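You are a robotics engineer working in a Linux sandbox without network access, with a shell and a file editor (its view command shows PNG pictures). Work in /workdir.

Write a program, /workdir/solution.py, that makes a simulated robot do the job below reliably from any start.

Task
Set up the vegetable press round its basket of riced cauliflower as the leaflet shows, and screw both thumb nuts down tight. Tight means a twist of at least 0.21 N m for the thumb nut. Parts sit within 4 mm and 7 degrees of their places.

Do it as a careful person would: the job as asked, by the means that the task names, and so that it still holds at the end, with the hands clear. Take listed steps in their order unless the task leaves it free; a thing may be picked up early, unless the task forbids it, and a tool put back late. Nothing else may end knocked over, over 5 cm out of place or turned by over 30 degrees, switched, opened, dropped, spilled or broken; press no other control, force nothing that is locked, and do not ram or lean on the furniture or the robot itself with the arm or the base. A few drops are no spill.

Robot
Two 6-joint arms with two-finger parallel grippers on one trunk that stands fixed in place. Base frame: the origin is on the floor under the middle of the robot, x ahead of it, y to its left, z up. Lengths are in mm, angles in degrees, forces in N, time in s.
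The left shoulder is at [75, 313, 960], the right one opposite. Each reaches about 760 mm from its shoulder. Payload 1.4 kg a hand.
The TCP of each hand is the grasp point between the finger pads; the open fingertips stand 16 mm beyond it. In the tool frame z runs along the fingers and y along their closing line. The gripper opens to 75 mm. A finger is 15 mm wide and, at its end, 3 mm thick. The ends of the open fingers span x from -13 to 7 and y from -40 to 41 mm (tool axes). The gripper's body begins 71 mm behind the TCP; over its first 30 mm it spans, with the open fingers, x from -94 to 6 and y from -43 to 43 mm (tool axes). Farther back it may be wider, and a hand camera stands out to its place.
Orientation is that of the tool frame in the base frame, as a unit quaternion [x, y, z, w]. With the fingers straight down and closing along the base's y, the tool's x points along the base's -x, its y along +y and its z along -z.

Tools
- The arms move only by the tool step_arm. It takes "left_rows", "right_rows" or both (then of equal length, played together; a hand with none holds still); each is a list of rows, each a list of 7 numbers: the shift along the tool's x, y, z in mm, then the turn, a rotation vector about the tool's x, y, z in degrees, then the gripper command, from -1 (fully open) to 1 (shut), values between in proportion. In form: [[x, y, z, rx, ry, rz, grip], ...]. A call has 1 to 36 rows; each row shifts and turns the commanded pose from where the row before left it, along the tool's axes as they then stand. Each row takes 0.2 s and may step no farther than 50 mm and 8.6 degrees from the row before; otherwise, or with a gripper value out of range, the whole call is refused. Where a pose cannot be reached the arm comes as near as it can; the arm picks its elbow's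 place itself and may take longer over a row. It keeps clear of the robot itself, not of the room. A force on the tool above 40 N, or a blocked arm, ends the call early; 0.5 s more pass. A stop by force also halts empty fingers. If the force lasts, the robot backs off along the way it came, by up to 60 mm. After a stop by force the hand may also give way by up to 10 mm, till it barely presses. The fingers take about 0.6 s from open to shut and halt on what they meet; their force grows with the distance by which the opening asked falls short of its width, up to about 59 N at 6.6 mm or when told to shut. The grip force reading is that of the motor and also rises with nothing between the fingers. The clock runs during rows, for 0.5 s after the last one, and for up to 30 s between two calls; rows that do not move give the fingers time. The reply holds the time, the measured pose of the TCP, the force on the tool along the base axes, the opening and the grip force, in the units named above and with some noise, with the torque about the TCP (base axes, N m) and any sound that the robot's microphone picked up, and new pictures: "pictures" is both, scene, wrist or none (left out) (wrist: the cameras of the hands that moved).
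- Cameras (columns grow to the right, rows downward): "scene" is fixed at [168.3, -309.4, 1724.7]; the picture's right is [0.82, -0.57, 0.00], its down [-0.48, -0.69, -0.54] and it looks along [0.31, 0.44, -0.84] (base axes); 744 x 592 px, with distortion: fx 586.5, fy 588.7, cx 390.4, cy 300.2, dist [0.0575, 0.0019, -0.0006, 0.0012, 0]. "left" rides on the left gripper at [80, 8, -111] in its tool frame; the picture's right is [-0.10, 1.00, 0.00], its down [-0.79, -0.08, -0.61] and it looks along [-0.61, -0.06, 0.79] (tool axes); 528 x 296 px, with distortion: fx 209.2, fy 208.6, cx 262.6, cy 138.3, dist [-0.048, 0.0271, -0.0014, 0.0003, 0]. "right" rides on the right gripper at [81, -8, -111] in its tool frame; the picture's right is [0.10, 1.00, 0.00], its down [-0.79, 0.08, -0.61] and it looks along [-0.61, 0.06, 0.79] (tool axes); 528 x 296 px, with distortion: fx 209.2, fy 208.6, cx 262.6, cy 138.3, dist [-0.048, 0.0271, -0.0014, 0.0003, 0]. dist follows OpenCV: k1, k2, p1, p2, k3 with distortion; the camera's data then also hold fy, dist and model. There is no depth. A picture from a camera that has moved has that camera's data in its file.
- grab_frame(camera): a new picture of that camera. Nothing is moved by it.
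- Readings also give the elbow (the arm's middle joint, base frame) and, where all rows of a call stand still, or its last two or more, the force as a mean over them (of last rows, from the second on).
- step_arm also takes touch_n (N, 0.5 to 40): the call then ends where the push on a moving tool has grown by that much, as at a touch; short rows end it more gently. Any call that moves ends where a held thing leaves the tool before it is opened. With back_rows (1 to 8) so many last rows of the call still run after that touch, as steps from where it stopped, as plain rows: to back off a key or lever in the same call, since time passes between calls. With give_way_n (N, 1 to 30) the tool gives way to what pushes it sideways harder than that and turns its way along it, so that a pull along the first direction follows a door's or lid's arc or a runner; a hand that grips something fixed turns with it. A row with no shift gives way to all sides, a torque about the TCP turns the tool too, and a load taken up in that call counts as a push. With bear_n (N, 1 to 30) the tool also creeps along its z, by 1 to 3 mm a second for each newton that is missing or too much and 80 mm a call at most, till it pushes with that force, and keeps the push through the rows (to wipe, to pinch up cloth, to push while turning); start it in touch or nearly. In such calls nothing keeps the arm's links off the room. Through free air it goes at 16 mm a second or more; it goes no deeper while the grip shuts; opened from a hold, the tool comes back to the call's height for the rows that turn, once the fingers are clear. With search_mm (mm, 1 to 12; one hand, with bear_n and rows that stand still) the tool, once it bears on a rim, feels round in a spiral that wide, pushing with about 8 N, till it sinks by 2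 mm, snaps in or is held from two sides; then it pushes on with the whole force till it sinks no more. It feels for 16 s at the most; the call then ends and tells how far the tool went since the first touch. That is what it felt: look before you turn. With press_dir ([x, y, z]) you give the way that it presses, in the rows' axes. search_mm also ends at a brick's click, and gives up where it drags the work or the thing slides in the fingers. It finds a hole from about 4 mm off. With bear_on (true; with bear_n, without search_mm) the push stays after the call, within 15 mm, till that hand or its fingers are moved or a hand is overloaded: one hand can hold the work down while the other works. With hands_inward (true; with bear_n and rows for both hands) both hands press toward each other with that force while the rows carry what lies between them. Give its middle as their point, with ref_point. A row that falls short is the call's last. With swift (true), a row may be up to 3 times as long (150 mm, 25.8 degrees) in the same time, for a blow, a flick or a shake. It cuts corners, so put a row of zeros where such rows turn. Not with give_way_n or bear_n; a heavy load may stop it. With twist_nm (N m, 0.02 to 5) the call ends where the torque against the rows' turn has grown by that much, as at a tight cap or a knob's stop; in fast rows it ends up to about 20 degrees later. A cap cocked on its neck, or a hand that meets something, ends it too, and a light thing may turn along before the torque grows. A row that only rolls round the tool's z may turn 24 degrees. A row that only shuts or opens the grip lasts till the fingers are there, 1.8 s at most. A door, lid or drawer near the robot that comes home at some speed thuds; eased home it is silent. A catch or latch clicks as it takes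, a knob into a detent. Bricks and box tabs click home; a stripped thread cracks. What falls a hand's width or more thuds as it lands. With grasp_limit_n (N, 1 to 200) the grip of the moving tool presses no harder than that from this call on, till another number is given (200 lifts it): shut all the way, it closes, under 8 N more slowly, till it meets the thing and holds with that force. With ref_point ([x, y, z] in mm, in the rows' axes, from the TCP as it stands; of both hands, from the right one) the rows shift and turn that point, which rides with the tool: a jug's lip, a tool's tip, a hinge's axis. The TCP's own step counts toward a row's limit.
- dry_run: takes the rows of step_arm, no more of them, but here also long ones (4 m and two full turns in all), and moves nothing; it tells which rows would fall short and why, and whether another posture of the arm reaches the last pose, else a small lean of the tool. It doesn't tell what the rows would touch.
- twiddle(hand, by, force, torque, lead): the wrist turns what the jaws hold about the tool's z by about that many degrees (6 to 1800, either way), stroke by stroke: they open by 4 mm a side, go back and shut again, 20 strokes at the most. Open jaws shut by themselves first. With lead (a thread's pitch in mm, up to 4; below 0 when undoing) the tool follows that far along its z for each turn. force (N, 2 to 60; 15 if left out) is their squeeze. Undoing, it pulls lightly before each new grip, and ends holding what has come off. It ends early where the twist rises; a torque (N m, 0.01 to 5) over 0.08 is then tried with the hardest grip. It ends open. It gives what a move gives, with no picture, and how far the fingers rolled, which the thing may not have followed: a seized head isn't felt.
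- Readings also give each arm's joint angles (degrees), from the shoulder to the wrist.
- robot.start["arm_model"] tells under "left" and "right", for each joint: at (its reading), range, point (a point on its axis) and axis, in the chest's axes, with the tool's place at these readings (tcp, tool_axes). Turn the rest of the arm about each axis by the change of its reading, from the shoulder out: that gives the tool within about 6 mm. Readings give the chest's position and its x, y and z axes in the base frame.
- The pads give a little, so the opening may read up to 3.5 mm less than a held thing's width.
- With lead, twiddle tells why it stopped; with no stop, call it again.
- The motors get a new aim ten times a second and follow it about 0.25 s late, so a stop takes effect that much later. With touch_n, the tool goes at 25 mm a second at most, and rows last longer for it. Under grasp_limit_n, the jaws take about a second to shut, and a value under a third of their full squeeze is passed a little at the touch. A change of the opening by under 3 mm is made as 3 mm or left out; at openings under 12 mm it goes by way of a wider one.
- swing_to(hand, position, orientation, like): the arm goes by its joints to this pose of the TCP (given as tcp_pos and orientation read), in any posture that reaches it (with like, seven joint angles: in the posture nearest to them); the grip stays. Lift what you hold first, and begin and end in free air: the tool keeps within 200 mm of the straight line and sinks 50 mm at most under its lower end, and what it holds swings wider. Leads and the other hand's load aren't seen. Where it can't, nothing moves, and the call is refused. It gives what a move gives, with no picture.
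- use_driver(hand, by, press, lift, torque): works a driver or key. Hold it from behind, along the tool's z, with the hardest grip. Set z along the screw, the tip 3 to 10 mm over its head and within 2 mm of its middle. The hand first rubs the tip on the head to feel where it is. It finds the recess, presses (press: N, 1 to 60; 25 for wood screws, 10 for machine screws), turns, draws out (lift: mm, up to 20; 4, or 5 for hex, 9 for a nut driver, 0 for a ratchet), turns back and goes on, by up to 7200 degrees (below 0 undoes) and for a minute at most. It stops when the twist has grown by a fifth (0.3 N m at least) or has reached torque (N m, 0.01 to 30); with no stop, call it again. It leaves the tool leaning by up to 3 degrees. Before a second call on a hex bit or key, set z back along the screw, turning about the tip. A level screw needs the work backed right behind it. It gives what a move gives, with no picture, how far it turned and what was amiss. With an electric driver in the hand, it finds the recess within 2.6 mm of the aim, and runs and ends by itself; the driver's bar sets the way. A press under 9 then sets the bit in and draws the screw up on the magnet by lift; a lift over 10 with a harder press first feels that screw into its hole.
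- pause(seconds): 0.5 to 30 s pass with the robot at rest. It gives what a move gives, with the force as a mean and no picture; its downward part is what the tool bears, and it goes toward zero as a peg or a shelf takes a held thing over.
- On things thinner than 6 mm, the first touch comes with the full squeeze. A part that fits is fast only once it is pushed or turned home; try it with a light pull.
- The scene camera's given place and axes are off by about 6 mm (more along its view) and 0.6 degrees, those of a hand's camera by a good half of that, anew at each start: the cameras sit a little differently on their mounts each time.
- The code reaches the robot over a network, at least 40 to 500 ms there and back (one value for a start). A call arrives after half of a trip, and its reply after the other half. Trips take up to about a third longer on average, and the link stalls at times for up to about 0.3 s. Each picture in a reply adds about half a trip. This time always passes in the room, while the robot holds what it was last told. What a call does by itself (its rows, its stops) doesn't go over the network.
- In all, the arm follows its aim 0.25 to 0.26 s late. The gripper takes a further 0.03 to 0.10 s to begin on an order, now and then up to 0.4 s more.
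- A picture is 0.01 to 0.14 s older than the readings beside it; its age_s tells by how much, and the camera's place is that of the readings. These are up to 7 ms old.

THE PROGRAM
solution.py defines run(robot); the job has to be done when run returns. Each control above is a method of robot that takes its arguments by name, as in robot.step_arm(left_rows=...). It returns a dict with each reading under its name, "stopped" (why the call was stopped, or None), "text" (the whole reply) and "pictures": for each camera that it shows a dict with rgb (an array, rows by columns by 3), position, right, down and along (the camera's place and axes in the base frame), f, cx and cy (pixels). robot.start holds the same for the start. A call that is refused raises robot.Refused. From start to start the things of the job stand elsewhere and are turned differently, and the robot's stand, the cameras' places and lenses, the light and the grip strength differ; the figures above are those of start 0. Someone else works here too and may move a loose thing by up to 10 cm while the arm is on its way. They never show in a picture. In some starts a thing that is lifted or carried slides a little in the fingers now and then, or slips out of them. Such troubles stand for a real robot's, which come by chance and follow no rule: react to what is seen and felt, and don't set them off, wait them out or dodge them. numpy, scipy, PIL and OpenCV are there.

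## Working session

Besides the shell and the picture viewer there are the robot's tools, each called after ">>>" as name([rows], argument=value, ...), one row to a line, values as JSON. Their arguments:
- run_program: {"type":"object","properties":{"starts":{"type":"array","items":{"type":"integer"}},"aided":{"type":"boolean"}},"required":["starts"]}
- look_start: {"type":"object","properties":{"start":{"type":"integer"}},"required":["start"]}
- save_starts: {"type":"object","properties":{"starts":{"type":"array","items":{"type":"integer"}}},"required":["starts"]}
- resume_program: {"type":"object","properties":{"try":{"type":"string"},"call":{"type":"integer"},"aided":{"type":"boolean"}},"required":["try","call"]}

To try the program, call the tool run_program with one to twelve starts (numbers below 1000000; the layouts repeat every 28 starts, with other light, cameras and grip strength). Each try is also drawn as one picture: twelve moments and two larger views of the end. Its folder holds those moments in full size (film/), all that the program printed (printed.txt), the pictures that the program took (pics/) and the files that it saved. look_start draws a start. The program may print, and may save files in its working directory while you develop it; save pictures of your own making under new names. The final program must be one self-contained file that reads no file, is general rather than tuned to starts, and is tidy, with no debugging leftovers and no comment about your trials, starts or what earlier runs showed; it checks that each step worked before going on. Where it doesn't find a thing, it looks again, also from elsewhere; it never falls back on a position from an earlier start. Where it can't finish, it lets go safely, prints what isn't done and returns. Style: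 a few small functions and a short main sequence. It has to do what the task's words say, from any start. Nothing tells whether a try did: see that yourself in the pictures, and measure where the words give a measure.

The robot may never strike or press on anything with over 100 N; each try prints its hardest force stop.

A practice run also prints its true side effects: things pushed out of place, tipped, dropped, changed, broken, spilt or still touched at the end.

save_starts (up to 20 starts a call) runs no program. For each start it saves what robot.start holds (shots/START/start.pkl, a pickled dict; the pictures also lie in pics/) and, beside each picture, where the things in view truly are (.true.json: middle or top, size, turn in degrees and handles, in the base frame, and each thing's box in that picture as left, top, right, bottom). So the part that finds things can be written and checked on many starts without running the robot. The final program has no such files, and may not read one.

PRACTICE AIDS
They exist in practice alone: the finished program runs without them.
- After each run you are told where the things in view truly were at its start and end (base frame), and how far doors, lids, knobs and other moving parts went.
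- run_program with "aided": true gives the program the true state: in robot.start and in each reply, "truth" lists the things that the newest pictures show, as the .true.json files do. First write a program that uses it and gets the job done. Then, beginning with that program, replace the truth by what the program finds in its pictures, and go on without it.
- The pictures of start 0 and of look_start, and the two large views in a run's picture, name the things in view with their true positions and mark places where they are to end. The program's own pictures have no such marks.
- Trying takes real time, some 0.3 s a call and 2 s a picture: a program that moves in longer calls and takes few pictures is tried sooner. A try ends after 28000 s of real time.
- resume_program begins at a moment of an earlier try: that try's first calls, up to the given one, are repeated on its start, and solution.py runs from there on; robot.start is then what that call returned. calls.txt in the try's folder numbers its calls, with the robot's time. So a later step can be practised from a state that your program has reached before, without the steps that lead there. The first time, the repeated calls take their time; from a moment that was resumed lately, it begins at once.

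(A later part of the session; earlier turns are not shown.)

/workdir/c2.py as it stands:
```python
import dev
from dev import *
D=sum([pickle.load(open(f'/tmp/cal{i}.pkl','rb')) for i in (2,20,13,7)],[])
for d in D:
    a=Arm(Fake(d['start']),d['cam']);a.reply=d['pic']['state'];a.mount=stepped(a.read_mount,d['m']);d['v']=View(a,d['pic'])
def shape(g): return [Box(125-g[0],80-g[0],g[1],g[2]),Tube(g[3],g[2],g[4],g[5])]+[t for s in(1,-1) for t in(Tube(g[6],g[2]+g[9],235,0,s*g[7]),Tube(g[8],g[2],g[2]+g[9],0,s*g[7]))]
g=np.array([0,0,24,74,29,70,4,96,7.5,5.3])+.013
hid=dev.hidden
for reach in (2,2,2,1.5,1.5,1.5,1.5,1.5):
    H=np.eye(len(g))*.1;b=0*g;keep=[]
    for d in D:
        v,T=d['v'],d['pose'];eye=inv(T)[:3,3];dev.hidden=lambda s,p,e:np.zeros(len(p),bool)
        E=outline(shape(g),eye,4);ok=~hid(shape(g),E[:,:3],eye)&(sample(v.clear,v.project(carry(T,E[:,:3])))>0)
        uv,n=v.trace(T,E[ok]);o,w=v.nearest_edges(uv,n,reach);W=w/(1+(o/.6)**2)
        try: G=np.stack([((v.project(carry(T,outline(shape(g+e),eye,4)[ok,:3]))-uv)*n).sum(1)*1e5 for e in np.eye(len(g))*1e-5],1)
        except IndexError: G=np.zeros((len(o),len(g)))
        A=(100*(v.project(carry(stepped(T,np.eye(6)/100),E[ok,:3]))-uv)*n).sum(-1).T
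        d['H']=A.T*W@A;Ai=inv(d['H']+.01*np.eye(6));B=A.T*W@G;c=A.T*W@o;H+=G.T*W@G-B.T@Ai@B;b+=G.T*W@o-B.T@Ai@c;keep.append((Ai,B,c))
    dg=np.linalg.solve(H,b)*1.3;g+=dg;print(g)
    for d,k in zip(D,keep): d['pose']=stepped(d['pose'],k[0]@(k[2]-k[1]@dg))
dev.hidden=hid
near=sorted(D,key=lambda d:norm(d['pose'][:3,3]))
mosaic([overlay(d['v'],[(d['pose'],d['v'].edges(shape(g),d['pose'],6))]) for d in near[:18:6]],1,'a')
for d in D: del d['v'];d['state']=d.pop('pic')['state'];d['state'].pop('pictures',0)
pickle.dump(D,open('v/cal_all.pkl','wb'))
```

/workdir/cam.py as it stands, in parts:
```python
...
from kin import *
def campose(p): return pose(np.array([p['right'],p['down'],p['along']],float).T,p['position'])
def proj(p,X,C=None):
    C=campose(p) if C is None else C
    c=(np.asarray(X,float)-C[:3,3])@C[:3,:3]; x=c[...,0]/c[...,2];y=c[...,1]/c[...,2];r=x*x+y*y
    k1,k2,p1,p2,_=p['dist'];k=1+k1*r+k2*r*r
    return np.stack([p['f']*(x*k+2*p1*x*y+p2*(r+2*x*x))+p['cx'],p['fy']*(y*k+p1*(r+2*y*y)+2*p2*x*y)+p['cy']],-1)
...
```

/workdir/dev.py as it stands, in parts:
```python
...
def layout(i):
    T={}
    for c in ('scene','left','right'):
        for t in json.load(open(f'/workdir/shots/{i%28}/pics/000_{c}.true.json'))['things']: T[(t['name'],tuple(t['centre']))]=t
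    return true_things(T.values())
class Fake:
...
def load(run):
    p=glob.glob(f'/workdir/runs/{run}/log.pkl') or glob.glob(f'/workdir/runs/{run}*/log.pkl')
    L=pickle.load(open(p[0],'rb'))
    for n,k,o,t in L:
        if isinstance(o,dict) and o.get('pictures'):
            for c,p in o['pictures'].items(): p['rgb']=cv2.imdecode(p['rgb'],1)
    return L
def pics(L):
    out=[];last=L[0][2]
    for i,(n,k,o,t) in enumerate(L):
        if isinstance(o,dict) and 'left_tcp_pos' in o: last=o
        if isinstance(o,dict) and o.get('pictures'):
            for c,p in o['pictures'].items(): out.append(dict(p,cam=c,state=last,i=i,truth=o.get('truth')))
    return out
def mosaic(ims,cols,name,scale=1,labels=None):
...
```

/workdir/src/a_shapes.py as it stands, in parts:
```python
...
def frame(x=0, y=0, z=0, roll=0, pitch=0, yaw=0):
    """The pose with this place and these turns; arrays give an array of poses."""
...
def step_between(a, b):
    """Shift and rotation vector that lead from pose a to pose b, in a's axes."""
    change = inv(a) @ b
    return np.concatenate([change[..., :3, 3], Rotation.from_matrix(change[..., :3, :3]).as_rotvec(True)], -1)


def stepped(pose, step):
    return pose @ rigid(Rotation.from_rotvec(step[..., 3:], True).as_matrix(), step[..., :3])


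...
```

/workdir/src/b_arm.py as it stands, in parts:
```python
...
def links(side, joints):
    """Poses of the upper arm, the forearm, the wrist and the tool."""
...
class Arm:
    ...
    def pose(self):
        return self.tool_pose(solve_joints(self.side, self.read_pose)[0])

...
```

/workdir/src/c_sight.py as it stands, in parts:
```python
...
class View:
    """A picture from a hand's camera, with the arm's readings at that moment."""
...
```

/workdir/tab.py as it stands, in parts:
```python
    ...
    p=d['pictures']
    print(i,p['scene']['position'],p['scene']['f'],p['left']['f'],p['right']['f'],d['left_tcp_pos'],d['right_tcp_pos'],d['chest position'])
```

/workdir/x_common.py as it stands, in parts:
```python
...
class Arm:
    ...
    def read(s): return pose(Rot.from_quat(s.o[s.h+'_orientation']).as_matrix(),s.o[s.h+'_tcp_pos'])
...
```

View /workdir/v/a.png

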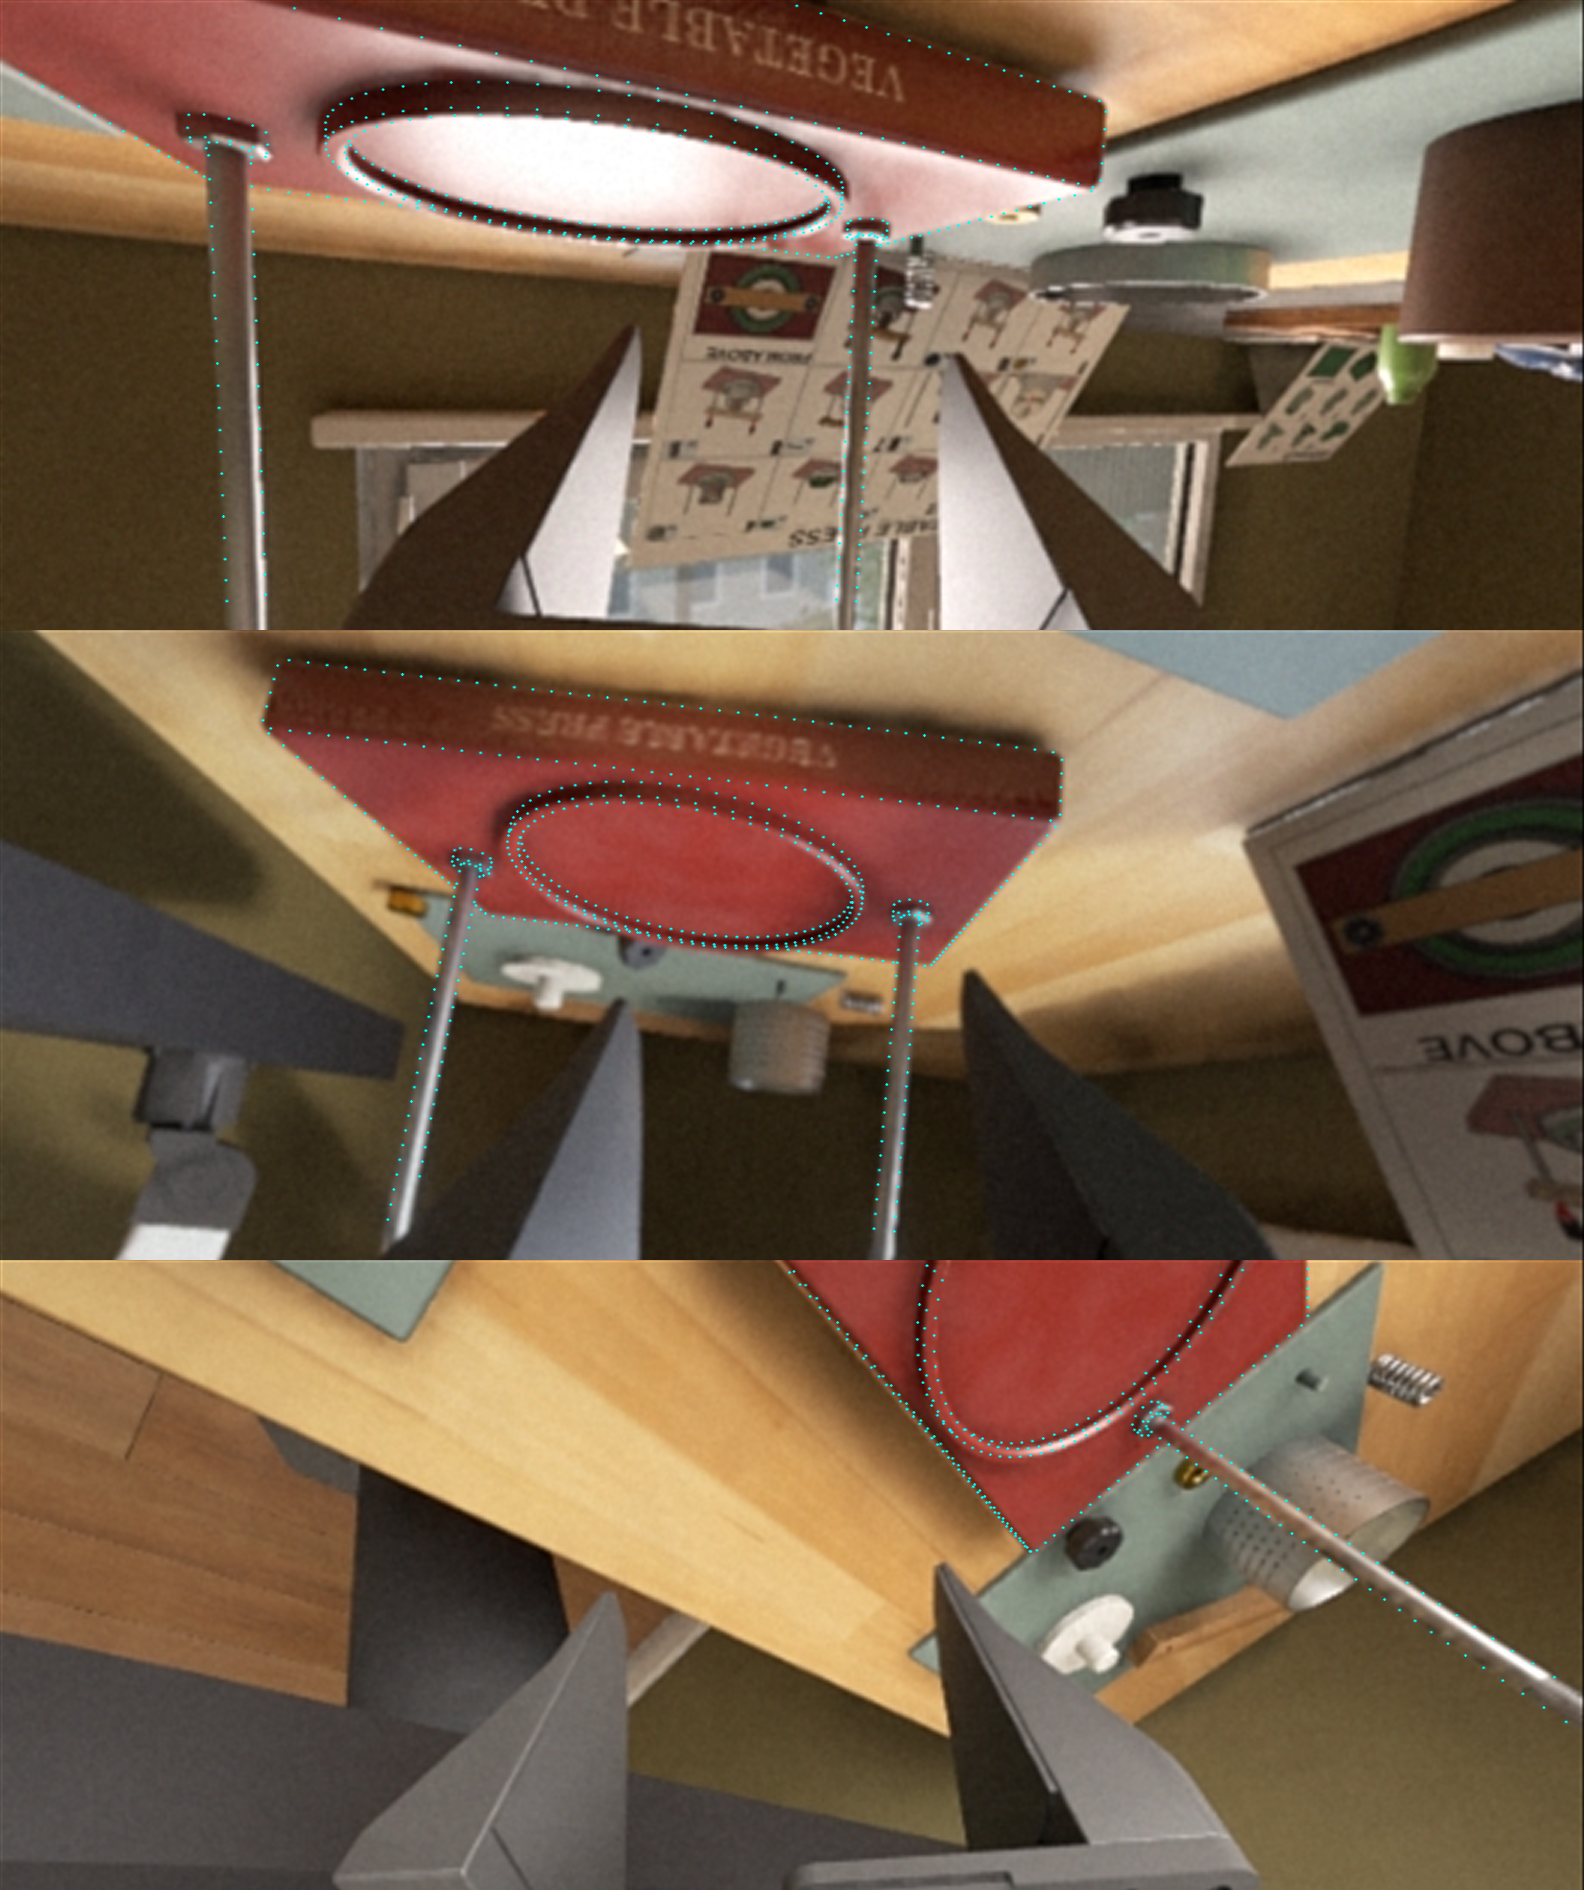

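```bash
cd /workdir && sed -i 's/g=np.array(\[0,0,24,74,29,70,4,96,7.5,5.3\])+.013/g=np.array([0,0.1,24,74,29,70,4,96,7.5,5.3])+.013/' c2.py && python3 c2.py && cat > c3.py <<'EOF'
from dev import *
from scipy.optimize import least_squares
D=pickle.load(open('v/cal_all.pkl','rb'))
G={}
for d in D: G.setdefault((d['start'],d['cam']),[]).append(d)
for k,g in G.items():
    G[k]=dict(side=g[0]['side'],q=np.array([d['q'] for d in g]),tau=np.array([d['tau'] for d in g]),P=np.array([d['pose'] for d in g]),B=g[0]['B'],mount=g[0]['mount'],m=g[0]['m'],
      S=np.array([np.linalg.cholesky(d['H']/150).T for d in g]))
starts=[2,20,13,7];e=1e-4
def res(x,full=False):
    sh=x[:24];out=[]
    for j,(k,g) in enumerate(G.items()):
        y=x[36+12*j:48+12*j];b=x[24+3*starts.index(k[0]):][:3]
        T=links(g['side'],g['q']+y[:6]-sh[:6]*g['tau']-sh[6:12]*np.tanh(g['tau']/.05)+sh[18:24]*(g['q']-[0,30,80,50,90,0])/100)[-1]
        S=frame(60,300*g['side'],960);T=stepped(S,sh[12:18]*[1,g['side'],1,g['side'],1,0])@inv(S)@T
        P=inv(T@stepped(g['mount'],g['m']+y[6:]))@g['B']@frame(b[0],b[1],yaw=b[2])
        out.append((g['S']@step_between(g['P'],P)[...,None])[...,0])
    return out if full else np.vstack(out).ravel()
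for name,sag,lash,bs,gain in(('off',e,e,e,e),('sag',1,e,e,e),('lash',e,.5,e,e),('base',e,e,1,e),('gain',e,e,e,1),('sag+lash',1,.5,e,e),('all',1,.5,1,1)):
    sp=np.r_[[sag]*6,[lash]*6,[5*bs]*3,[bs]*3,[gain]*6,[.4]*12,([3]*6+[.4,.4,1,.3,.3,.3])*len(G)]
    x=least_squares(lambda z:np.r_[res(z*sp)/.2,z],0*sp,loss='soft_l1').x*sp
    r=res(x,1);print(name,'px',np.array([np.median(norm(a,axis=1)) for a in r]),np.array([np.max(norm(a,axis=1)) for a in r]));print('  ',*x[:24].reshape(4,6),x[24:36])
    if name in('off','sag','all'): print(x[36:].reshape(-1,12))
EOF
python3 c3.py
```

```text
[ 0.66  1.36 25.49 73.53 30.77 69.82  3.84 95.65  7.7   5.46]
[ 0.93  2.16 26.29 73.31 31.74 69.82  3.8  95.48  7.8   5.68]
[ 1.06  2.66 26.77 73.21 32.34 69.94  3.78 95.38  7.85  5.9 ]
[ 1.14  3.03 27.09 73.15 32.76 70.07  3.77 95.32  7.9   6.12]
[ 1.18  3.29 27.3  73.12 33.05 70.26  3.77 95.27  7.92  6.3 ]
[ 1.21  3.49 27.45 73.09 33.27 70.49  3.76 95.24  7.92  6.47]
[ 1.22  3.64 27.54 73.07 33.42 70.79  3.76 95.22  7.92  6.61]
[ 1.23  3.74 27.59 73.05 33.52 71.15  3.76 95.21  7.91  6.73]
off px [0.96 1.24 1.3  1.78 1.14 0.95 1.38] [2.69 2.55 2.51 5.93 2.37 1.56 2.72]
   [0. 0. 0. 0. 0. 0.] [-0.  0.  0.  0.  0. -0.] [-0.  0.  0.  0. -0.  0.] [-0.  0. -0. -0. -0.  0.] [ 1.35  8.04  0.26 -6.08  4.73 -0.08  3.04  9.64 -1.94  8.18 -6.34 -0.08]
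[[-0.07  0.15 -0.26 -2.29 -0.32  0.17 -0.47  0.13 -3.38 -0.3  -0.33  1.12]
 [-0.27  0.79 -0.65 -1.37 -0.04 -0.53 -0.05 -0.16 -4.47 -0.58 -0.15 -0.02]
 [-0.41 -0.04  0.26 -2.42 -0.51  3.31 -0.21  0.13 -4.53 -0.36  0.    0.48]
 [-0.28 -0.22  0.63 -2.59  0.5  -1.58  0.09  0.81 -1.81 -0.09  0.24 -0.03]
 [ 0.97 -0.04  0.63 -1.73 -1.15  0.66 -0.    1.65 -3.26 -0.19  0.39  0.26]
 [-0.65  0.9  -0.03  3.05  3.54 -1.22 -0.23  0.66 -5.5  -0.51 -0.03  0.53]
 [-0.14 -0.34  0.38 -2.91 -0.9   0.19 -0.17  1.38 -3.83 -0.27  0.02  0.67]]
sag px [1.   1.1  1.4  1.42 0.87 0.84 1.34] [2.02 1.96 1.96 3.37 2.08 1.59 2.12]
   [0.   0.09 0.01 0.4  0.68 0.14] [0. 0. 0. 0. 0. 0.] [-0.  0.  0.  0. -0. -0.] [-0.  0.  0. -0.  0. -0.] [ 1.58  5.02  0.24 -4.16  3.91 -0.07  2.83  6.77 -1.43  7.59 -4.59 -0.08]
[[ 0.14 -1.19  0.25 -2.26 -0.36  0.56 -0.53  0.03 -1.89 -0.22 -0.38  1.44]
 [-0.04 -0.73  0.06 -1.44 -0.02 -0.17  0.08 -0.08 -3.05 -0.43 -0.13 -0.34]
 [-0.3  -0.99  0.69 -2.48 -0.6   3.63 -0.31 -0.27 -3.53 -0.42 -0.06  0.7 ]
 [-0.18 -1.27  0.96 -2.66  0.33 -1.37  0.21  0.85 -0.77 -0.06  0.26 -0.2 ]
 [ 0.59 -1.26  1.31 -1.88 -1.2   1.02 -0.05  2.4  -2.2  -0.12  0.3   0.45]
 [-0.4   0.31 -0.39  3.16  3.57 -1.58 -0.24  0.55 -2.92 -0.45 -0.03  0.64]
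 [-0.41 -1.23  0.64 -2.83 -1.    0.01 -0.21  0.63 -3.45 -0.36 -0.05  0.62]]
lash px [0.98 1.27 1.07 1.69 1.06 0.86 1.28] [2.05 2.53 2.74 3.27 2.06 1.45 2.26]
   [ 0.  0.  0.  0. -0.  0.] [-0.    0.35  0.02  0.07  0.08 -0.03] [-0.  0.  0.  0. -0.  0.] [-0.  0. -0. -0.  0.  0.] [ 1.1   7.44  0.34 -5.42  4.29 -0.08  3.61  9.97 -2.01  8.   -5.96 -0.08]
base px [0.85 0.91 0.83 1.5  0.73 1.03 1.14] [3.21 2.21 2.52 5.12 1.94 1.44 2.71]
   [ 0.  0. -0.  0.  0.  0.] [-0.  0.  0.  0.  0. -0.] [-9.57 -0.06 -1.31  0.33 -0.79 -0.  ] [-0.  0. -0. -0. -0.  0.] [ 0.73 -0.12  0.17  0.38  0.64 -0.18 10.25  8.   -1.99  1.5  -1.2  -0.12]
gain px [1.02 1.1  1.31 1.72 0.95 0.7  1.38] [2.02 2.05 2.04 3.38 2.11 1.45 2.33]
   [ 0.  0.  0.  0.  0. -0.] [ 0.  0. -0.  0.  0. -0.] [-0.  0. -0.  0. -0. -0.] [-0.05  0.67 -0.11 -0.41 -0.46  0.12] [ 1.93  6.04  0.22 -5.01  4.03 -0.11  3.9   9.21 -1.76  7.76 -4.46 -0.07]
sag+lash px [0.83 1.17 1.14 1.37 0.82 0.84 1.11] [2.03 1.72 1.89 2.97 1.68 1.53 2.18]
   [0.   0.09 0.04 0.47 0.24 0.02] [0.   0.3  0.04 0.   0.13 0.1 ] [-0.  0.  0.  0. -0. -0.] [-0.  0.  0. -0.  0.  0.] [ 1.66  4.8   0.22 -4.02  4.13 -0.1   2.57  6.6  -1.41  7.13 -4.52 -0.08]
all px [0.68 0.8  0.82 1.   0.5  0.84 0.83] [1.38 2.41 1.63 2.42 1.58 1.21 1.76]
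   [ 0.    0.04  0.08  0.28  1.25 -0.04] [ 0.    0.28 -0.07  0.04  0.13 -0.17] [-9.   -0.01 -0.86  0.15 -0.98  0.  ] [-0.08  0.51  0.29 -0.07  0.48 -0.01] [ 0.94 -0.11  0.23  0.47  1.38 -0.25  9.69  7.43 -1.86  1.38 -1.7  -0.16]
[[ 0.13 -0.19 -0.51 -2.21 -0.3  -0.21 -0.25  0.08 -1.04 -0.   -0.09  0.49]
 [-0.07  0.17 -0.79 -1.34 -0.06 -0.21 -0.01 -0.82 -1.55 -0.18 -0.19 -0.1 ]
 [-0.3  -0.08 -0.27 -2.22 -0.54  2.97 -0.05  0.02 -1.5  -0.01  0.13  0.15]
 [-0.09 -0.16 -0.32 -2.16  0.36 -1.49 -0.07  1.4  -0.56  0.14  0.13  0.2 ]
 [ 0.82 -0.24  0.23 -1.64 -1.23  0.35  0.33  0.86  0.17  0.09  0.45 -0.24]
 [-0.92  0.72 -1.01  3.67  3.12 -1.89 -0.26  0.37 -0.17 -0.26 -0.02  1.02]
 [-0.33 -0.17 -0.07 -2.7  -1.   -0.32 -0.12  0.23 -1.46 -0.11  0.01  0.29]]
```

```bash
cd /workdir && python3 - <<'EOF'
s=open('c3.py').read()
s=s[:s.index('starts=')]+'''
import dev
starts=[2,20,13,7]
def model(spec,show=()):
    keys=[];sp=[]
    for name,(who,sig) in spec.items():
        for w in {'all':[0],'start':starts,'arm':list(G)}[who]: keys.append((name,w,slice(len(sp),len(sp)+len(sig))));sp+=sig
    sp=np.array(sp,float);K={(n,w):s for n,w,s in keys}
    def res(x):
        out=[]
        for k,g in G.items():
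            def p(n,m=6):
                if n not in spec: return np.zeros(m)
                return x[K[n,{'all':0,'start':k[0],'arm':k}[spec[n][0]]]]
            dev.UPPER,dev.FORE,dev.WRIST=np.array([264,252.3,73.8])+p('len',3)
            T=links(g['side'],g['q']+p('off')-p('sag')*g['tau']-p('lash')*np.tanh(g['tau']/.05)+p('gain')*(g['q']-[0,30,80,50,90,0])/100)[-1]
            S=frame(60,300*g['side'],960);T=stepped(stepped(S,p('root'))@inv(S)@T,p('tool'));b=p('base')
            P=inv(T@stepped(g['mount'],g['m']+p('mount')))@g['B']@frame(b[0],b[1],p('z')[0],yaw=b[2]);P[:,:3,3]*=1+p('scale')[0]/100
            out.append((g['S']@step_between(g['P'],P)[...,None])[...,0])
        return out
    def f(z): r=np.vstack(res(z*sp)).ravel()/.15;return np.r_[r/(1+(r/2)**2)**.25,z]
    o=least_squares(f,0*sp,max_nfev=12);x=o.x*sp;r=res(x)
    print(list(spec),round(o.cost),np.array([np.median(norm(a,axis=1)) for a in r]),np.array([np.max(norm(a,axis=1)) for a in r]))
    for n in spec:
        if spec[n][0]=='all' or n in show: print('  ',n,np.array([x[s] for m,w,s in keys if m==n]))
    return r
b=dict(base=('start',[.3]*3),scale=('all',[1]),z=('all',[2]),mount=('arm',[.3,.3,.7,.3,.3,.3]))
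off=('arm',[3]*6);tool=('arm',[6]*3+[3]*3);root=('arm',[6]*3+[1]*3)
if __name__=='__main__':
  model(dict(b,off=off))
  model(dict(b,tool=tool),['tool'])
  model(dict(b,off=off,tool=tool),['off','tool'])
  model(dict(b,off=off,root=root),['off','root'])
  model(dict(b,off=off,len=('arm',[5]*3)),['len'])
  model(dict(b,off=off,root=root,sag=('all',[1]*6),lash=('all',[.5]*6)),['off','root'])
'''
open('c3.py','w').write(s)
EOF
time python3 c3.py
```

```text
['base', 'scale', 'z', 'mount', 'off'] 2609 [1.12 1.36 1.54 1.71 1.14 1.9  2.  ] [3.79 2.65 3.54 6.43 4.24 2.88 4.35]
   scale [[0.59]]
   z [[0.14]]
['base', 'scale', 'z', 'mount', 'tool'] 9313 [7.82 4.92 7.82 7.71 3.51 3.64 7.04] [18.09  9.76 15.11 15.87  8.32 17.04 19.7 ]
   scale [[0.55]]
   z [[1.25]]
   tool [[ -2.26  -6.87  -0.05  -0.31  -1.6    1.1 ]
 [  1.9    5.39  -5.78   0.59  -1.2   -0.23]
 [  0.47 -12.56   1.59  -1.19  -1.55  -4.4 ]
 [ -3.88  -3.88  -6.6   -0.26  -0.36  -3.14]
 [ -0.82   0.17  -3.21  -0.16  -1.02   0.05]
 [  6.34  -7.73   3.01   3.49   1.78   0.17]
 [ -2.41   0.64  -3.77  -0.25  -1.11   1.41]]
['base', 'scale', 'z', 'mount', 'off', 'tool'] 2417 [1.19 1.29 1.52 1.71 1.15 1.04 1.98] [3.31 2.52 3.37 6.35 2.77 3.36 4.96]
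   scale [[0.37]]
   z [[0.91]]
   off [[ 0.08 -0.21  0.31 -2.44 -0.41 -0.28]
 [ 0.01  0.49 -0.1  -1.62 -0.05 -0.19]
 [-0.21 -0.26  0.89 -2.65 -0.52  1.85]
 [ 0.13 -0.37  0.69 -2.43  0.51 -0.77]
 [-0.34 -0.38  1.65 -2.25 -1.23  0.56]
 [ 0.7   0.45  1.43  1.52  3.73 -0.91]
 [ 0.05 -1.19  2.2  -3.7  -0.99 -0.21]]
   tool [[ 0.9  -1.83 -3.96 -0.62 -0.25  0.63]
 [ 1.37  0.1  -4.63  0.15 -0.67 -0.21]
 [ 1.91 -3.07 -7.08 -0.61 -0.3  -1.26]
 [ 0.24  0.7  -1.94 -0.11 -0.1  -0.91]
 [-0.76 -2.05 -6.92 -0.79 -0.07 -0.17]
 [-8.09 -4.12 -6.62 -0.49  0.14 -0.13]
 [-0.53 -0.12 -7.56 -0.4  -0.08  0.23]]
['base', 'scale', 'z', 'mount', 'off', 'root'] 1439 [0.87 0.95 0.9  1.12 0.84 0.88 1.22] [2.95 2.44 2.55 4.87 2.19 1.43 2.28]
   scale [[-0.1]]
   z [[0.05]]
   off [[-0.02  0.36 -0.28 -2.36 -0.28 -0.45]
 [-0.37  1.09 -0.66 -1.48 -0.06 -0.77]
 [-0.57  0.47  0.34 -2.75 -0.56  2.54]
 [ 0.28  0.7   0.5  -2.91  0.5  -1.55]
 [-0.47  0.21  0.05 -1.4  -1.19  0.37]
 [ 0.74 -0.16  1.25  2.85  2.89 -1.22]
 [-0.28  0.14  0.32 -3.03 -0.91 -0.29]]
   root [[ -9.62   0.64  -1.47   0.16  -0.53   0.  ]
 [-11.33   2.78  -2.14  -0.25  -0.92  -0.04]
 [-11.27  -0.65   0.49   0.67  -0.92   0.06]
 [ -7.78  -1.25   1.97  -0.19  -1.04   0.03]
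 [ -8.62  -0.44  -0.53   0.65  -0.47   0.05]
 [ 15.43   2.13   0.68  -0.23  -0.64   0.08]
 [-12.17  -0.23   0.56   0.46  -0.54   0.03]]
['base', 'scale', 'z', 'mount', 'off', 'len'] 2043 [0.97 1.25 1.34 1.53 1.14 1.88 1.46] [2.77 2.3  2.46 6.31 2.49 3.95 2.4 ]
   scale [[1.25]]
   z [[3.99]]
   len [[ -4.3   -3.94  -2.33]
 [ -2.47  -3.51  -2.79]
 [ -4.35  -6.29  -1.21]
 [ -0.27  -2.41  -3.4 ]
 [ -2.14  -4.51  -0.09]
 [ -3.05   6.48 -16.33]
 [ -6.91  -6.95  -3.93]]
['base', 'scale', 'z', 'mount', 'off', 'root', 'sag', 'lash'] 939 [0.76 0.89 0.59 1.09 0.46 0.59 0.75] [1.22 1.86 1.65 2.54 1.48 1.22 1.52]
   scale [[0.25]]
   z [[0.2]]
   off [[ 0.1  -0.54  0.13 -2.51 -0.28 -0.22]
 [-0.28 -0.1  -0.32 -1.41 -0.02 -0.43]
 [-0.58 -0.39  0.74 -2.93 -0.58  2.62]
 [ 0.24 -0.27  0.49 -2.64  0.38 -1.42]
 [-0.66 -1.07  0.92 -1.78 -1.23  0.32]
 [ 0.92 -1.03  0.96  3.22  3.11 -0.75]
 [-0.46 -0.56  0.57 -3.04 -1.03 -0.5 ]]
   root [[ -7.78   0.96  -1.11  -0.18  -1.02  -0.01]
 [ -9.1    3.09  -3.69   0.24  -1.23  -0.03]
 [-10.    -1.31   2.59   0.5   -1.15   0.06]
 [ -6.15   0.3    0.7    0.14  -1.27   0.03]
 [ -5.51  -2.09   0.67   0.4   -0.67   0.07]
 [ 16.73   3.66  -1.71   0.18  -0.71   0.1 ]
 [-10.74  -0.73   0.73   0.38  -1.     0.05]]
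   sag [[-0.    0.07  0.01  0.51  0.95 -0.04]]
   lash [[-0.    0.3   0.1   0.04  0.11 -0.09]]
real	0m32.455s
user	0m32.229s
sys	0m0.107s
```

```bash
cd /workdir && python3 - <<'EOF'
s=open('c3.py').read()
s=s.replace("T=links(g['side'],g['q']+p('off')-p('sag')*g['tau']-p('lash')*np.tanh(g['tau']/.05)+p('gain')*(g['q']-[0,30,80,50,90,0])/100)[-1]",
"q=g['q']+p('off')-p('sag')*g['tau']-p('lash')*np.tanh(g['tau']/.05)+p('gain')*(g['q']-[0,30,80,50,90,0])/100+p('sin')*np.sin(np.radians(g['q']))+p('cos')*np.cos(np.radians(g['q']))+p('dir')*g['dir'];T=links(g['side'],q)[-1];T[:,:3,:3]=links(g['side'],q+p('rot'))[-1][:,:3,:3]")
s=s.replace("import dev\n","import dev\nfor g in G.values(): g['dir']=np.sign(np.diff(g['q'],axis=0,prepend=g['q'][:1]))\n")
open('c3.py','w').write(s)
EOF
cat > c4.py <<'EOF'
from c3 import *
sl=dict(sag=('all',[1]*6),lash=('all',[.5]*6))
model(dict(b,off=off,rot=off),['off','rot'])
model(dict(b,off=off,rot=off,**sl),['off','rot'])
model(dict(b,off=off,rot=off,root=root,**sl),['off','rot','root'])
model(dict(b,off=off,root=root,dir=('all',[.5]*6),**sl))
model(dict(b,off=off,root=root,gain=('arm',[1]*6),**sl),['gain'])
EOF
time python3 c4.py
```

```text
['base', 'scale', 'z', 'mount', 'off', 'rot'] 2203 [1.14 1.19 1.86 1.57 1.04 1.26 1.61] [3.07 2.25 2.85 4.53 2.67 4.03 4.72]
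   scale [[0.63]]
   z [[-0.1]]
   off [[ 0.26  0.15 -0.02 -1.62 -0.82  1.43]
 [ 0.04  0.5  -0.17 -1.14 -0.69 -0.84]
 [-0.17  0.05  0.55 -1.7  -0.95  3.59]
 [-0.07  0.32  0.13 -1.57 -0.77 -0.84]
 [ 0.02  0.15  0.55 -0.83 -1.6  -0.35]
 [-1.57  1.99 -1.2   2.5   1.4  -2.07]
 [-0.55  0.85 -0.25 -0.5  -1.68 -0.28]]
   rot [[-0.21 -0.35 -0.35 -0.35  0.74 -2.29]
 [-0.12 -0.22 -0.22 -0.22  0.97  0.29]
 [-0.07 -0.41 -0.41 -0.41  0.71 -0.56]
 [ 0.92 -0.41 -0.41 -0.41  1.65 -0.12]
 [-0.64 -0.4  -0.4  -0.4   0.83  0.87]
 [ 3.91  0.2   0.2   0.2   2.    2.57]
 [ 0.88 -0.99 -0.99 -0.99  0.75 -0.11]]
['base', 'scale', 'z', 'mount', 'off', 'rot', 'sag', 'lash'] 1624 [0.76 1.13 1.27 1.32 0.68 0.73 1.22] [1.87 2.36 2.06 2.57 1.83 3.94 3.53]
   scale [[0.78]]
   z [[0.22]]
   off [[ 0.34 -1.62  0.17 -1.59 -0.58  3.45]
 [ 0.23 -1.3   0.2  -1.31 -0.43 -0.66]
 [-0.14 -1.68  1.01 -2.44 -1.27  3.6 ]
 [-0.15 -1.36  0.5  -2.07 -0.84  1.03]
 [ 0.16 -1.28  0.67 -0.85 -1.29 -0.53]
 [-1.98  0.53 -1.22  2.45  0.98  0.05]
 [-0.54 -1.38  0.83 -1.94 -1.88 -0.35]]
   rot [[-0.15 -0.25 -0.25 -0.25  0.33 -4.12]
 [-0.23 -0.06 -0.06 -0.06  0.59  0.27]
 [ 0.02 -0.05 -0.05 -0.05  1.09 -0.52]
 [ 0.56 -0.19 -0.19 -0.19  1.49 -2.24]
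 [-0.93 -0.31 -0.31 -0.31  0.39  0.99]
 [ 4.89  0.3   0.3   0.3   2.45  0.92]
 [ 0.39 -0.47 -0.47 -0.47  1.02 -0.33]]
   sag [[-0.    0.1   0.04  0.38  0.82 -0.03]]
   lash [[-0.    0.27  0.06  0.02  0.09 -0.05]]
['base', 'scale', 'z', 'mount', 'off', 'rot', 'root', 'sag', 'lash'] 873 [0.61 0.78 0.68 1.05 0.44 0.59 0.9 ] [1.51 1.9  1.41 2.91 1.09 1.13 1.54]
   scale [[0.26]]
   z [[-0.12]]
   off [[ 0.24 -0.3  -0.16 -2.2  -0.49  1.15]
 [-0.24  0.16 -0.49 -1.29 -0.09 -0.78]
 [-0.52 -0.2   0.71 -3.1  -0.47  1.88]
 [-0.09 -0.31  0.39 -2.37  0.31 -0.92]
 [-0.4  -1.    0.54 -1.29 -0.74 -0.63]
 [ 0.31 -1.04  1.1   2.13  1.24 -1.31]
 [-0.36 -0.06  0.3  -2.85 -1.15 -0.85]]
   rot [[-0.19 -0.11 -0.11 -0.11  0.34 -1.92]
 [ 0.   -0.09 -0.09 -0.09  0.13  0.54]
 [-0.28  0.04  0.04  0.04 -0.12  0.8 ]
 [ 0.63 -0.12 -0.12 -0.11 -0.01 -0.23]
 [-0.31 -0.14 -0.14 -0.14 -0.61  1.3 ]
 [ 1.43  0.4   0.4   0.4   2.04  1.22]
 [-0.19 -0.13 -0.13 -0.13  0.21  0.13]]
   root [[ -7.09   2.2   -1.17  -0.27  -0.88  -0.03]
 [ -8.73   2.86  -2.42   0.17  -1.12  -0.03]
 [-10.31  -1.16   2.63   0.44  -1.2    0.06]
 [ -6.72   2.05   0.91  -0.08  -1.19  -0.01]
 [ -4.77  -2.03   1.5    0.59  -0.45   0.04]
 [ 15.47   0.81  -1.85   0.35  -0.9    0.04]
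 [-10.59  -0.32   1.51   0.34  -0.97   0.04]]
   sag [[ 0.    0.06  0.04  0.43  0.99 -0.02]]
   lash [[ 0.    0.31  0.07  0.05  0.09 -0.1 ]]
['base', 'scale', 'z', 'mount', 'off', 'root', 'dir', 'sag', 'lash'] 771 [0.57 0.65 0.5  0.65 0.57 0.6  0.59] [0.94 1.51 1.57 2.29 1.06 1.73 1.9 ]
   scale [[0.19]]
   z [[0.43]]
   dir [[-0.11 -0.02  0.   -0.   -0.01 -0.03]]
   sag [[ 0.    0.06 -0.01  0.52  0.92 -0.03]]
   lash [[ 0.    0.28  0.03  0.03  0.1  -0.11]]
['base', 'scale', 'z', 'mount', 'off', 'root', 'gain', 'sag', 'lash'] 847 [0.67 0.55 0.59 0.9  0.39 0.46 0.67] [1.48 2.09 1.55 2.82 1.99 0.76 2.15]
   scale [[0.16]]
   z [[-0.03]]
   gain [[-0.17  0.46  0.17 -0.19  0.03  0.  ]
 [-0.24  0.16  0.43  0.11  0.66 -0.02]
 [-0.07  0.1  -0.05 -0.13  0.21 -0.09]
 [-0.44  0.52  0.28 -0.23 -0.12  0.04]
 [-0.22  0.32  0.48  0.07  0.25  0.24]
 [-1.38 -0.57  1.04  1.13 -0.34  0.04]
 [-0.1  -0.02 -0.47 -0.97 -0.17 -0.12]]
   sag [[ 0.    0.05  0.08  0.26  1.18 -0.06]]
   lash [[ 0.    0.21 -0.03  0.07  0.11 -0.26]]
real	0m57.081s
user	0m56.652s
sys	0m0.099s
```

```bash
cd /workdir
python3 - <<'EOF'
from dev import *
import cam
ims=[]
order=sorted(range(28),key=lambda i:-[t for t in layout(i) if t.name=='base'][0].pose[1,3])
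for i in order[:3]+[16]+order[12:14]+order[-2:]:
    p=Fake(i).start['pictures']['scene']
    x,y=np.meshgrid(np.arange(1100,-200,-4.),np.arange(900,-900,-4.),indexing='ij')
    im=cv2.remap(p['rgb'],cam.proj(p,np.dstack([x,y,0*x+740])).astype(np.float32),None,1)
    im[(x%200==0)&(y%20==0)|(y%200==0)&(x%20==0)]=(0,255,255);im[(y==0)|(x==0)]=(255,0,255)
    cv2.putText(im,str(i),(5,20),0,.7,(255,255,0),2);ims.append(im)
mosaic(ims,4,'a')
EOF
```

```text
(no output)
```

View /workdir/v/a.png

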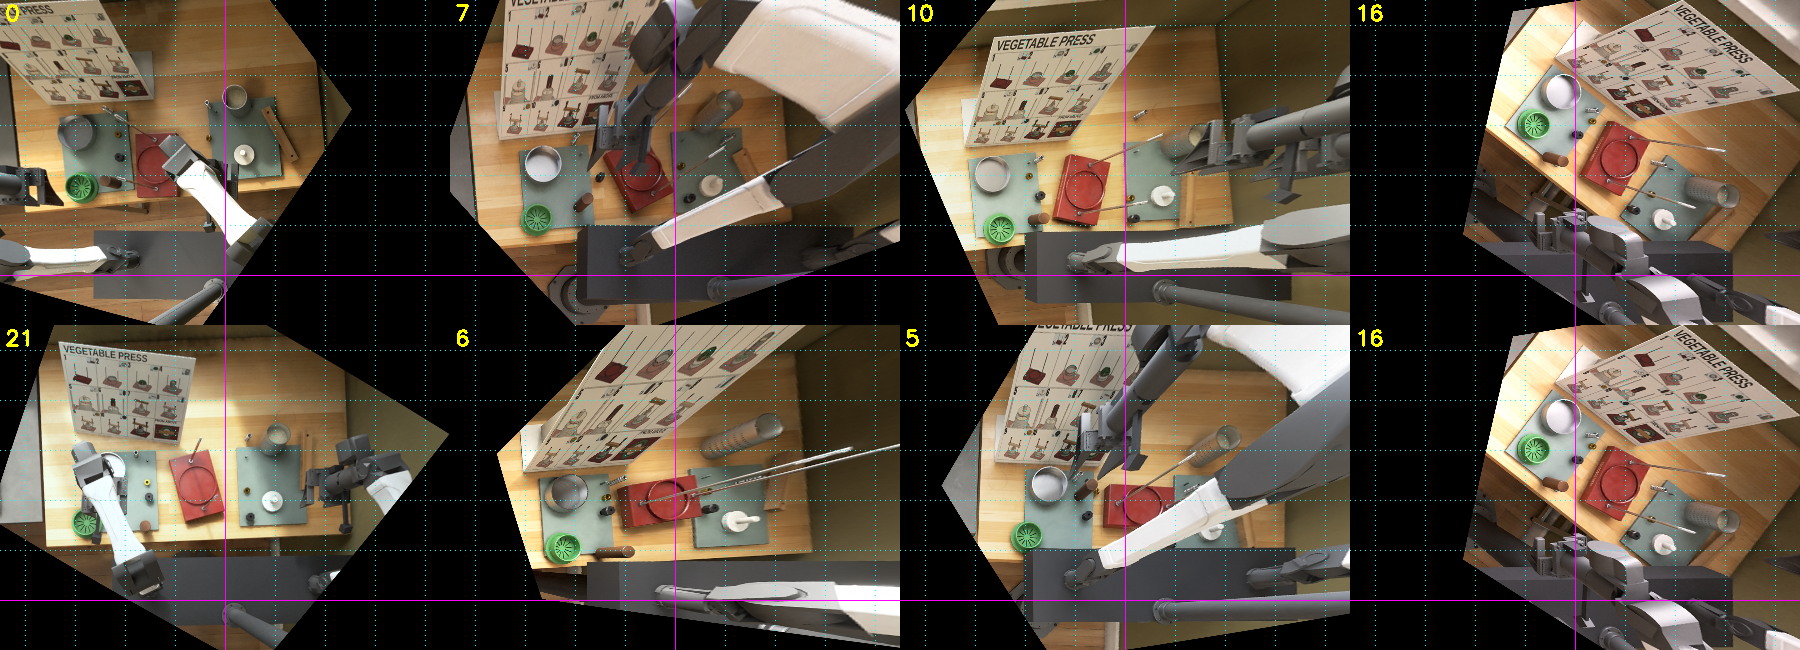

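```bash
cd /workdir && python3 - <<'EOF'
from dev import *
import cam
ims=[]
def rect(p,z,l):
    x,y=np.meshgrid(np.arange(900,-400,-4.),np.arange(700,-1100,-4.),indexing='ij');X=np.dstack([x,y,0*x+z])
    im=cv2.remap(p['rgb'],cam.proj(p,X).astype(np.float32),None,1);im[(X-p['position'])@p['along']<10]=0
    im=(255*(im/255)**.6).astype(np.uint8)
    im[(x%200==0)&(y%20==0)|(y%200==0)&(x%20==0)]=(0,255,255);im[(y==0)|(x==0)]=(255,0,255)
    cv2.putText(im,l,(5,20),0,.7,(255,255,0),2);ims.append(im)
for i in (0,7,10,21): rect(Fake(i).start['pictures']['scene'],919,f'{i} 919')
P=pics(load('006_start2'))[3:]
for k in (20,21,4): rect(P[k],0,'floor')
rect(P[20],740,'table')
for i in (0,7,21,6): rect(Fake(i).start['pictures']['scene'],0,f'{i} floor')
mosaic(ims,4,'a')
print([(i,Fake(i).start['right_tcp_pos'][:2]) for i in (0,7,10,21)])
EOF
```

```text
[(0, [267.2, -59.9]), (7, [312.1, -114.6]), (10, [297.6, -148.8]), (21, [319.5, -229.2])]
```

View /workdir/v/a.png

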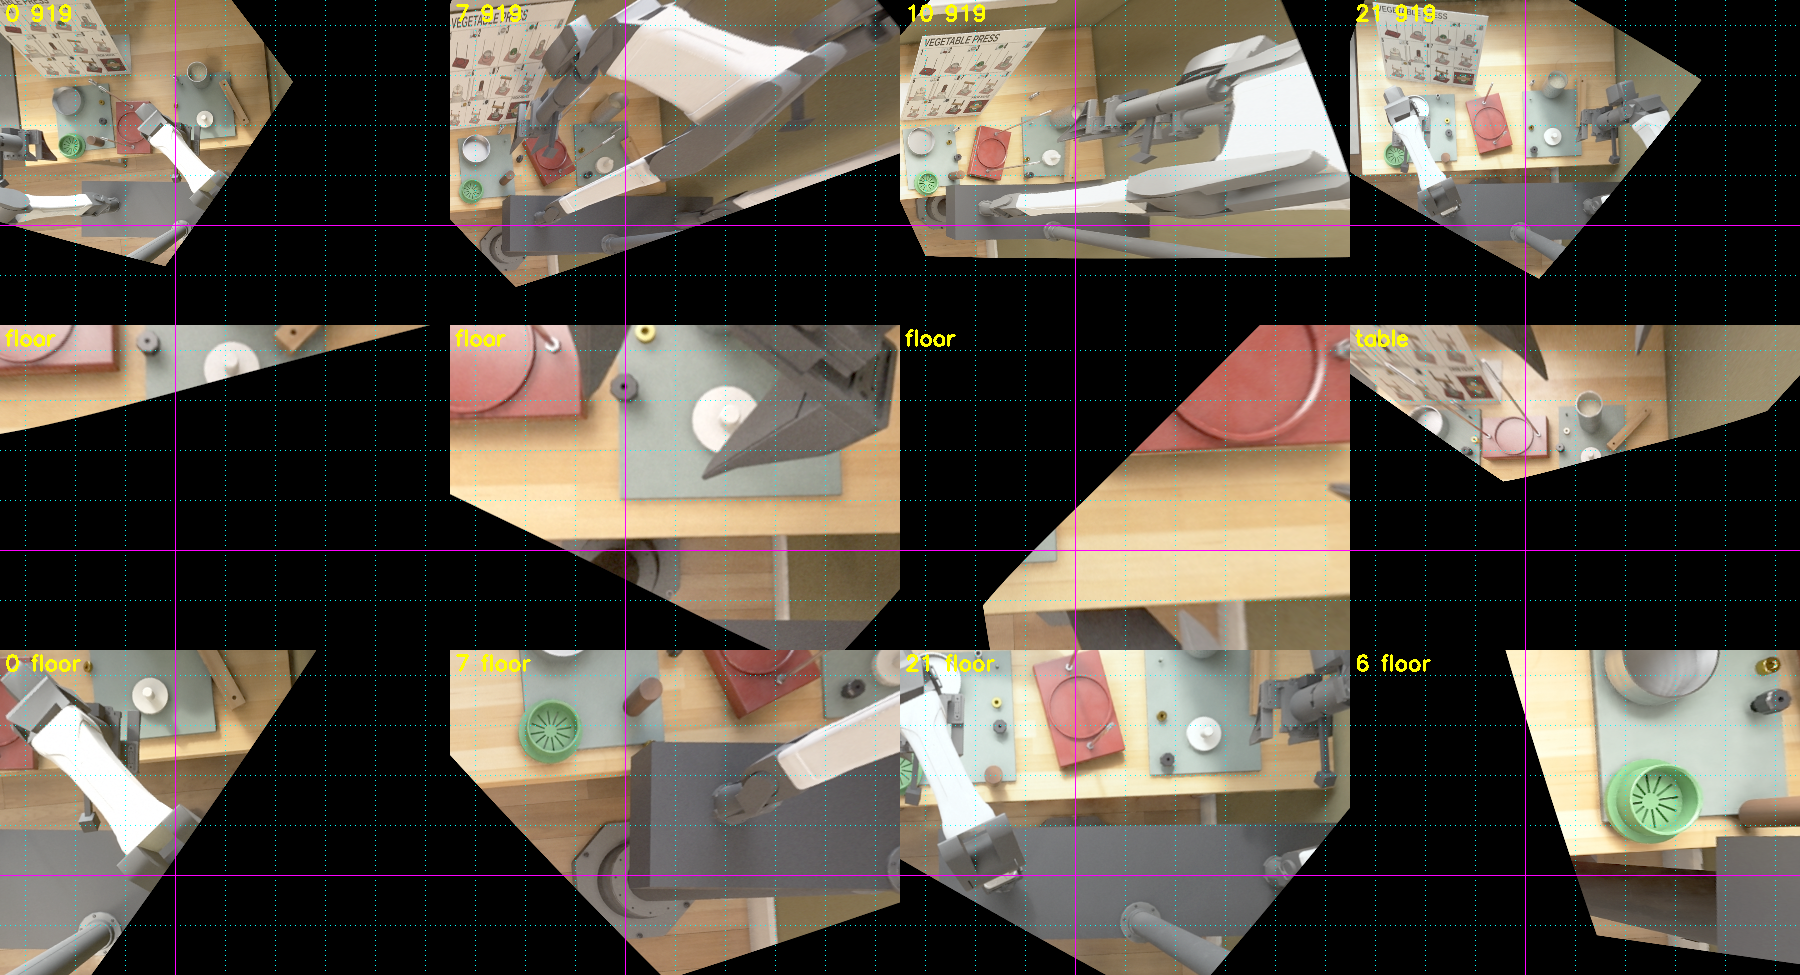

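```bash
cd /workdir && python3 - <<'EOF'
from dev import *
import cam
L=load('006_start7')
print(L[4][2]['text'])
P=pics(load('006_start2'))[3:];ims=[]
for k in (2,8,9,24,26,27,30,22,23):
    p=P[k];z,y=np.meshgrid(np.arange(1100,500,-2.),np.arange(-500,500,2.),indexing='ij');X=np.dstack([0*y+170,y,z])
    im=cv2.remap(p['rgb'],cam.proj(p,X).astype(np.float32),None,1);im[(X-p['position'])@p['along']<10]=0
    im=(255*(im/255)**.6).astype(np.uint8);im[(z%100==0)&(y%10==0)|(y%100==0)&(z%10==0)]=(0,255,255);im[z==800]=(255,0,255);ims.append(im)
mosaic(ims,3,'a',.8)
EOF
```

```text
time: 6.8
left_tcp_pos: [251.5, 431.3, 1071.4]
left_orientation: [-0.167, 0.978, 0.025, 0.126]
left_wrist_force: [0.7, -1.0, 0.3]
left_wrist_torque: [-0.02, 0.0, 0.0]
left_width: 75.1
left_gripper_force: 0.1
left_joint angles: [-34.2, -8.7, 0.0, 90.6, 83.8, 86.6, -14.5]
left_elbow: [43.1, 289.1, 1221.3]
right_tcp_pos: [257.5, -352.9, 1064.6]
right_orientation: [0.077, 0.989, 0.062, 0.109]
right_wrist_force: [0.0, 0.0, -0.6]
right_wrist_torque: [0.04, 0.03, 0.01]
right_width: 75.1
right_gripper_force: 0.0
right_joint angles: [-21.0, -11.4, 0.0, 94.5, 86.8, 79.6, -11.1]
right_elbow: [30.1, -288.9, 1218.9]
right joints allow a turn about the tool's z of: [110.0, -110.0]
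the right forearm leant on something, up to 16 N
chest position: [0.1, 0.2, 960.0]
chest axes: [[1.0, -0.0001, 0.0], [0.0001, 1.0, 0.0], [0.0, 0.0, 1.0]]
stops so far: 1
stopped in row 11 (right hand): the arm was blocked (forearm on something outside); the commanded pose is now the measured one
```

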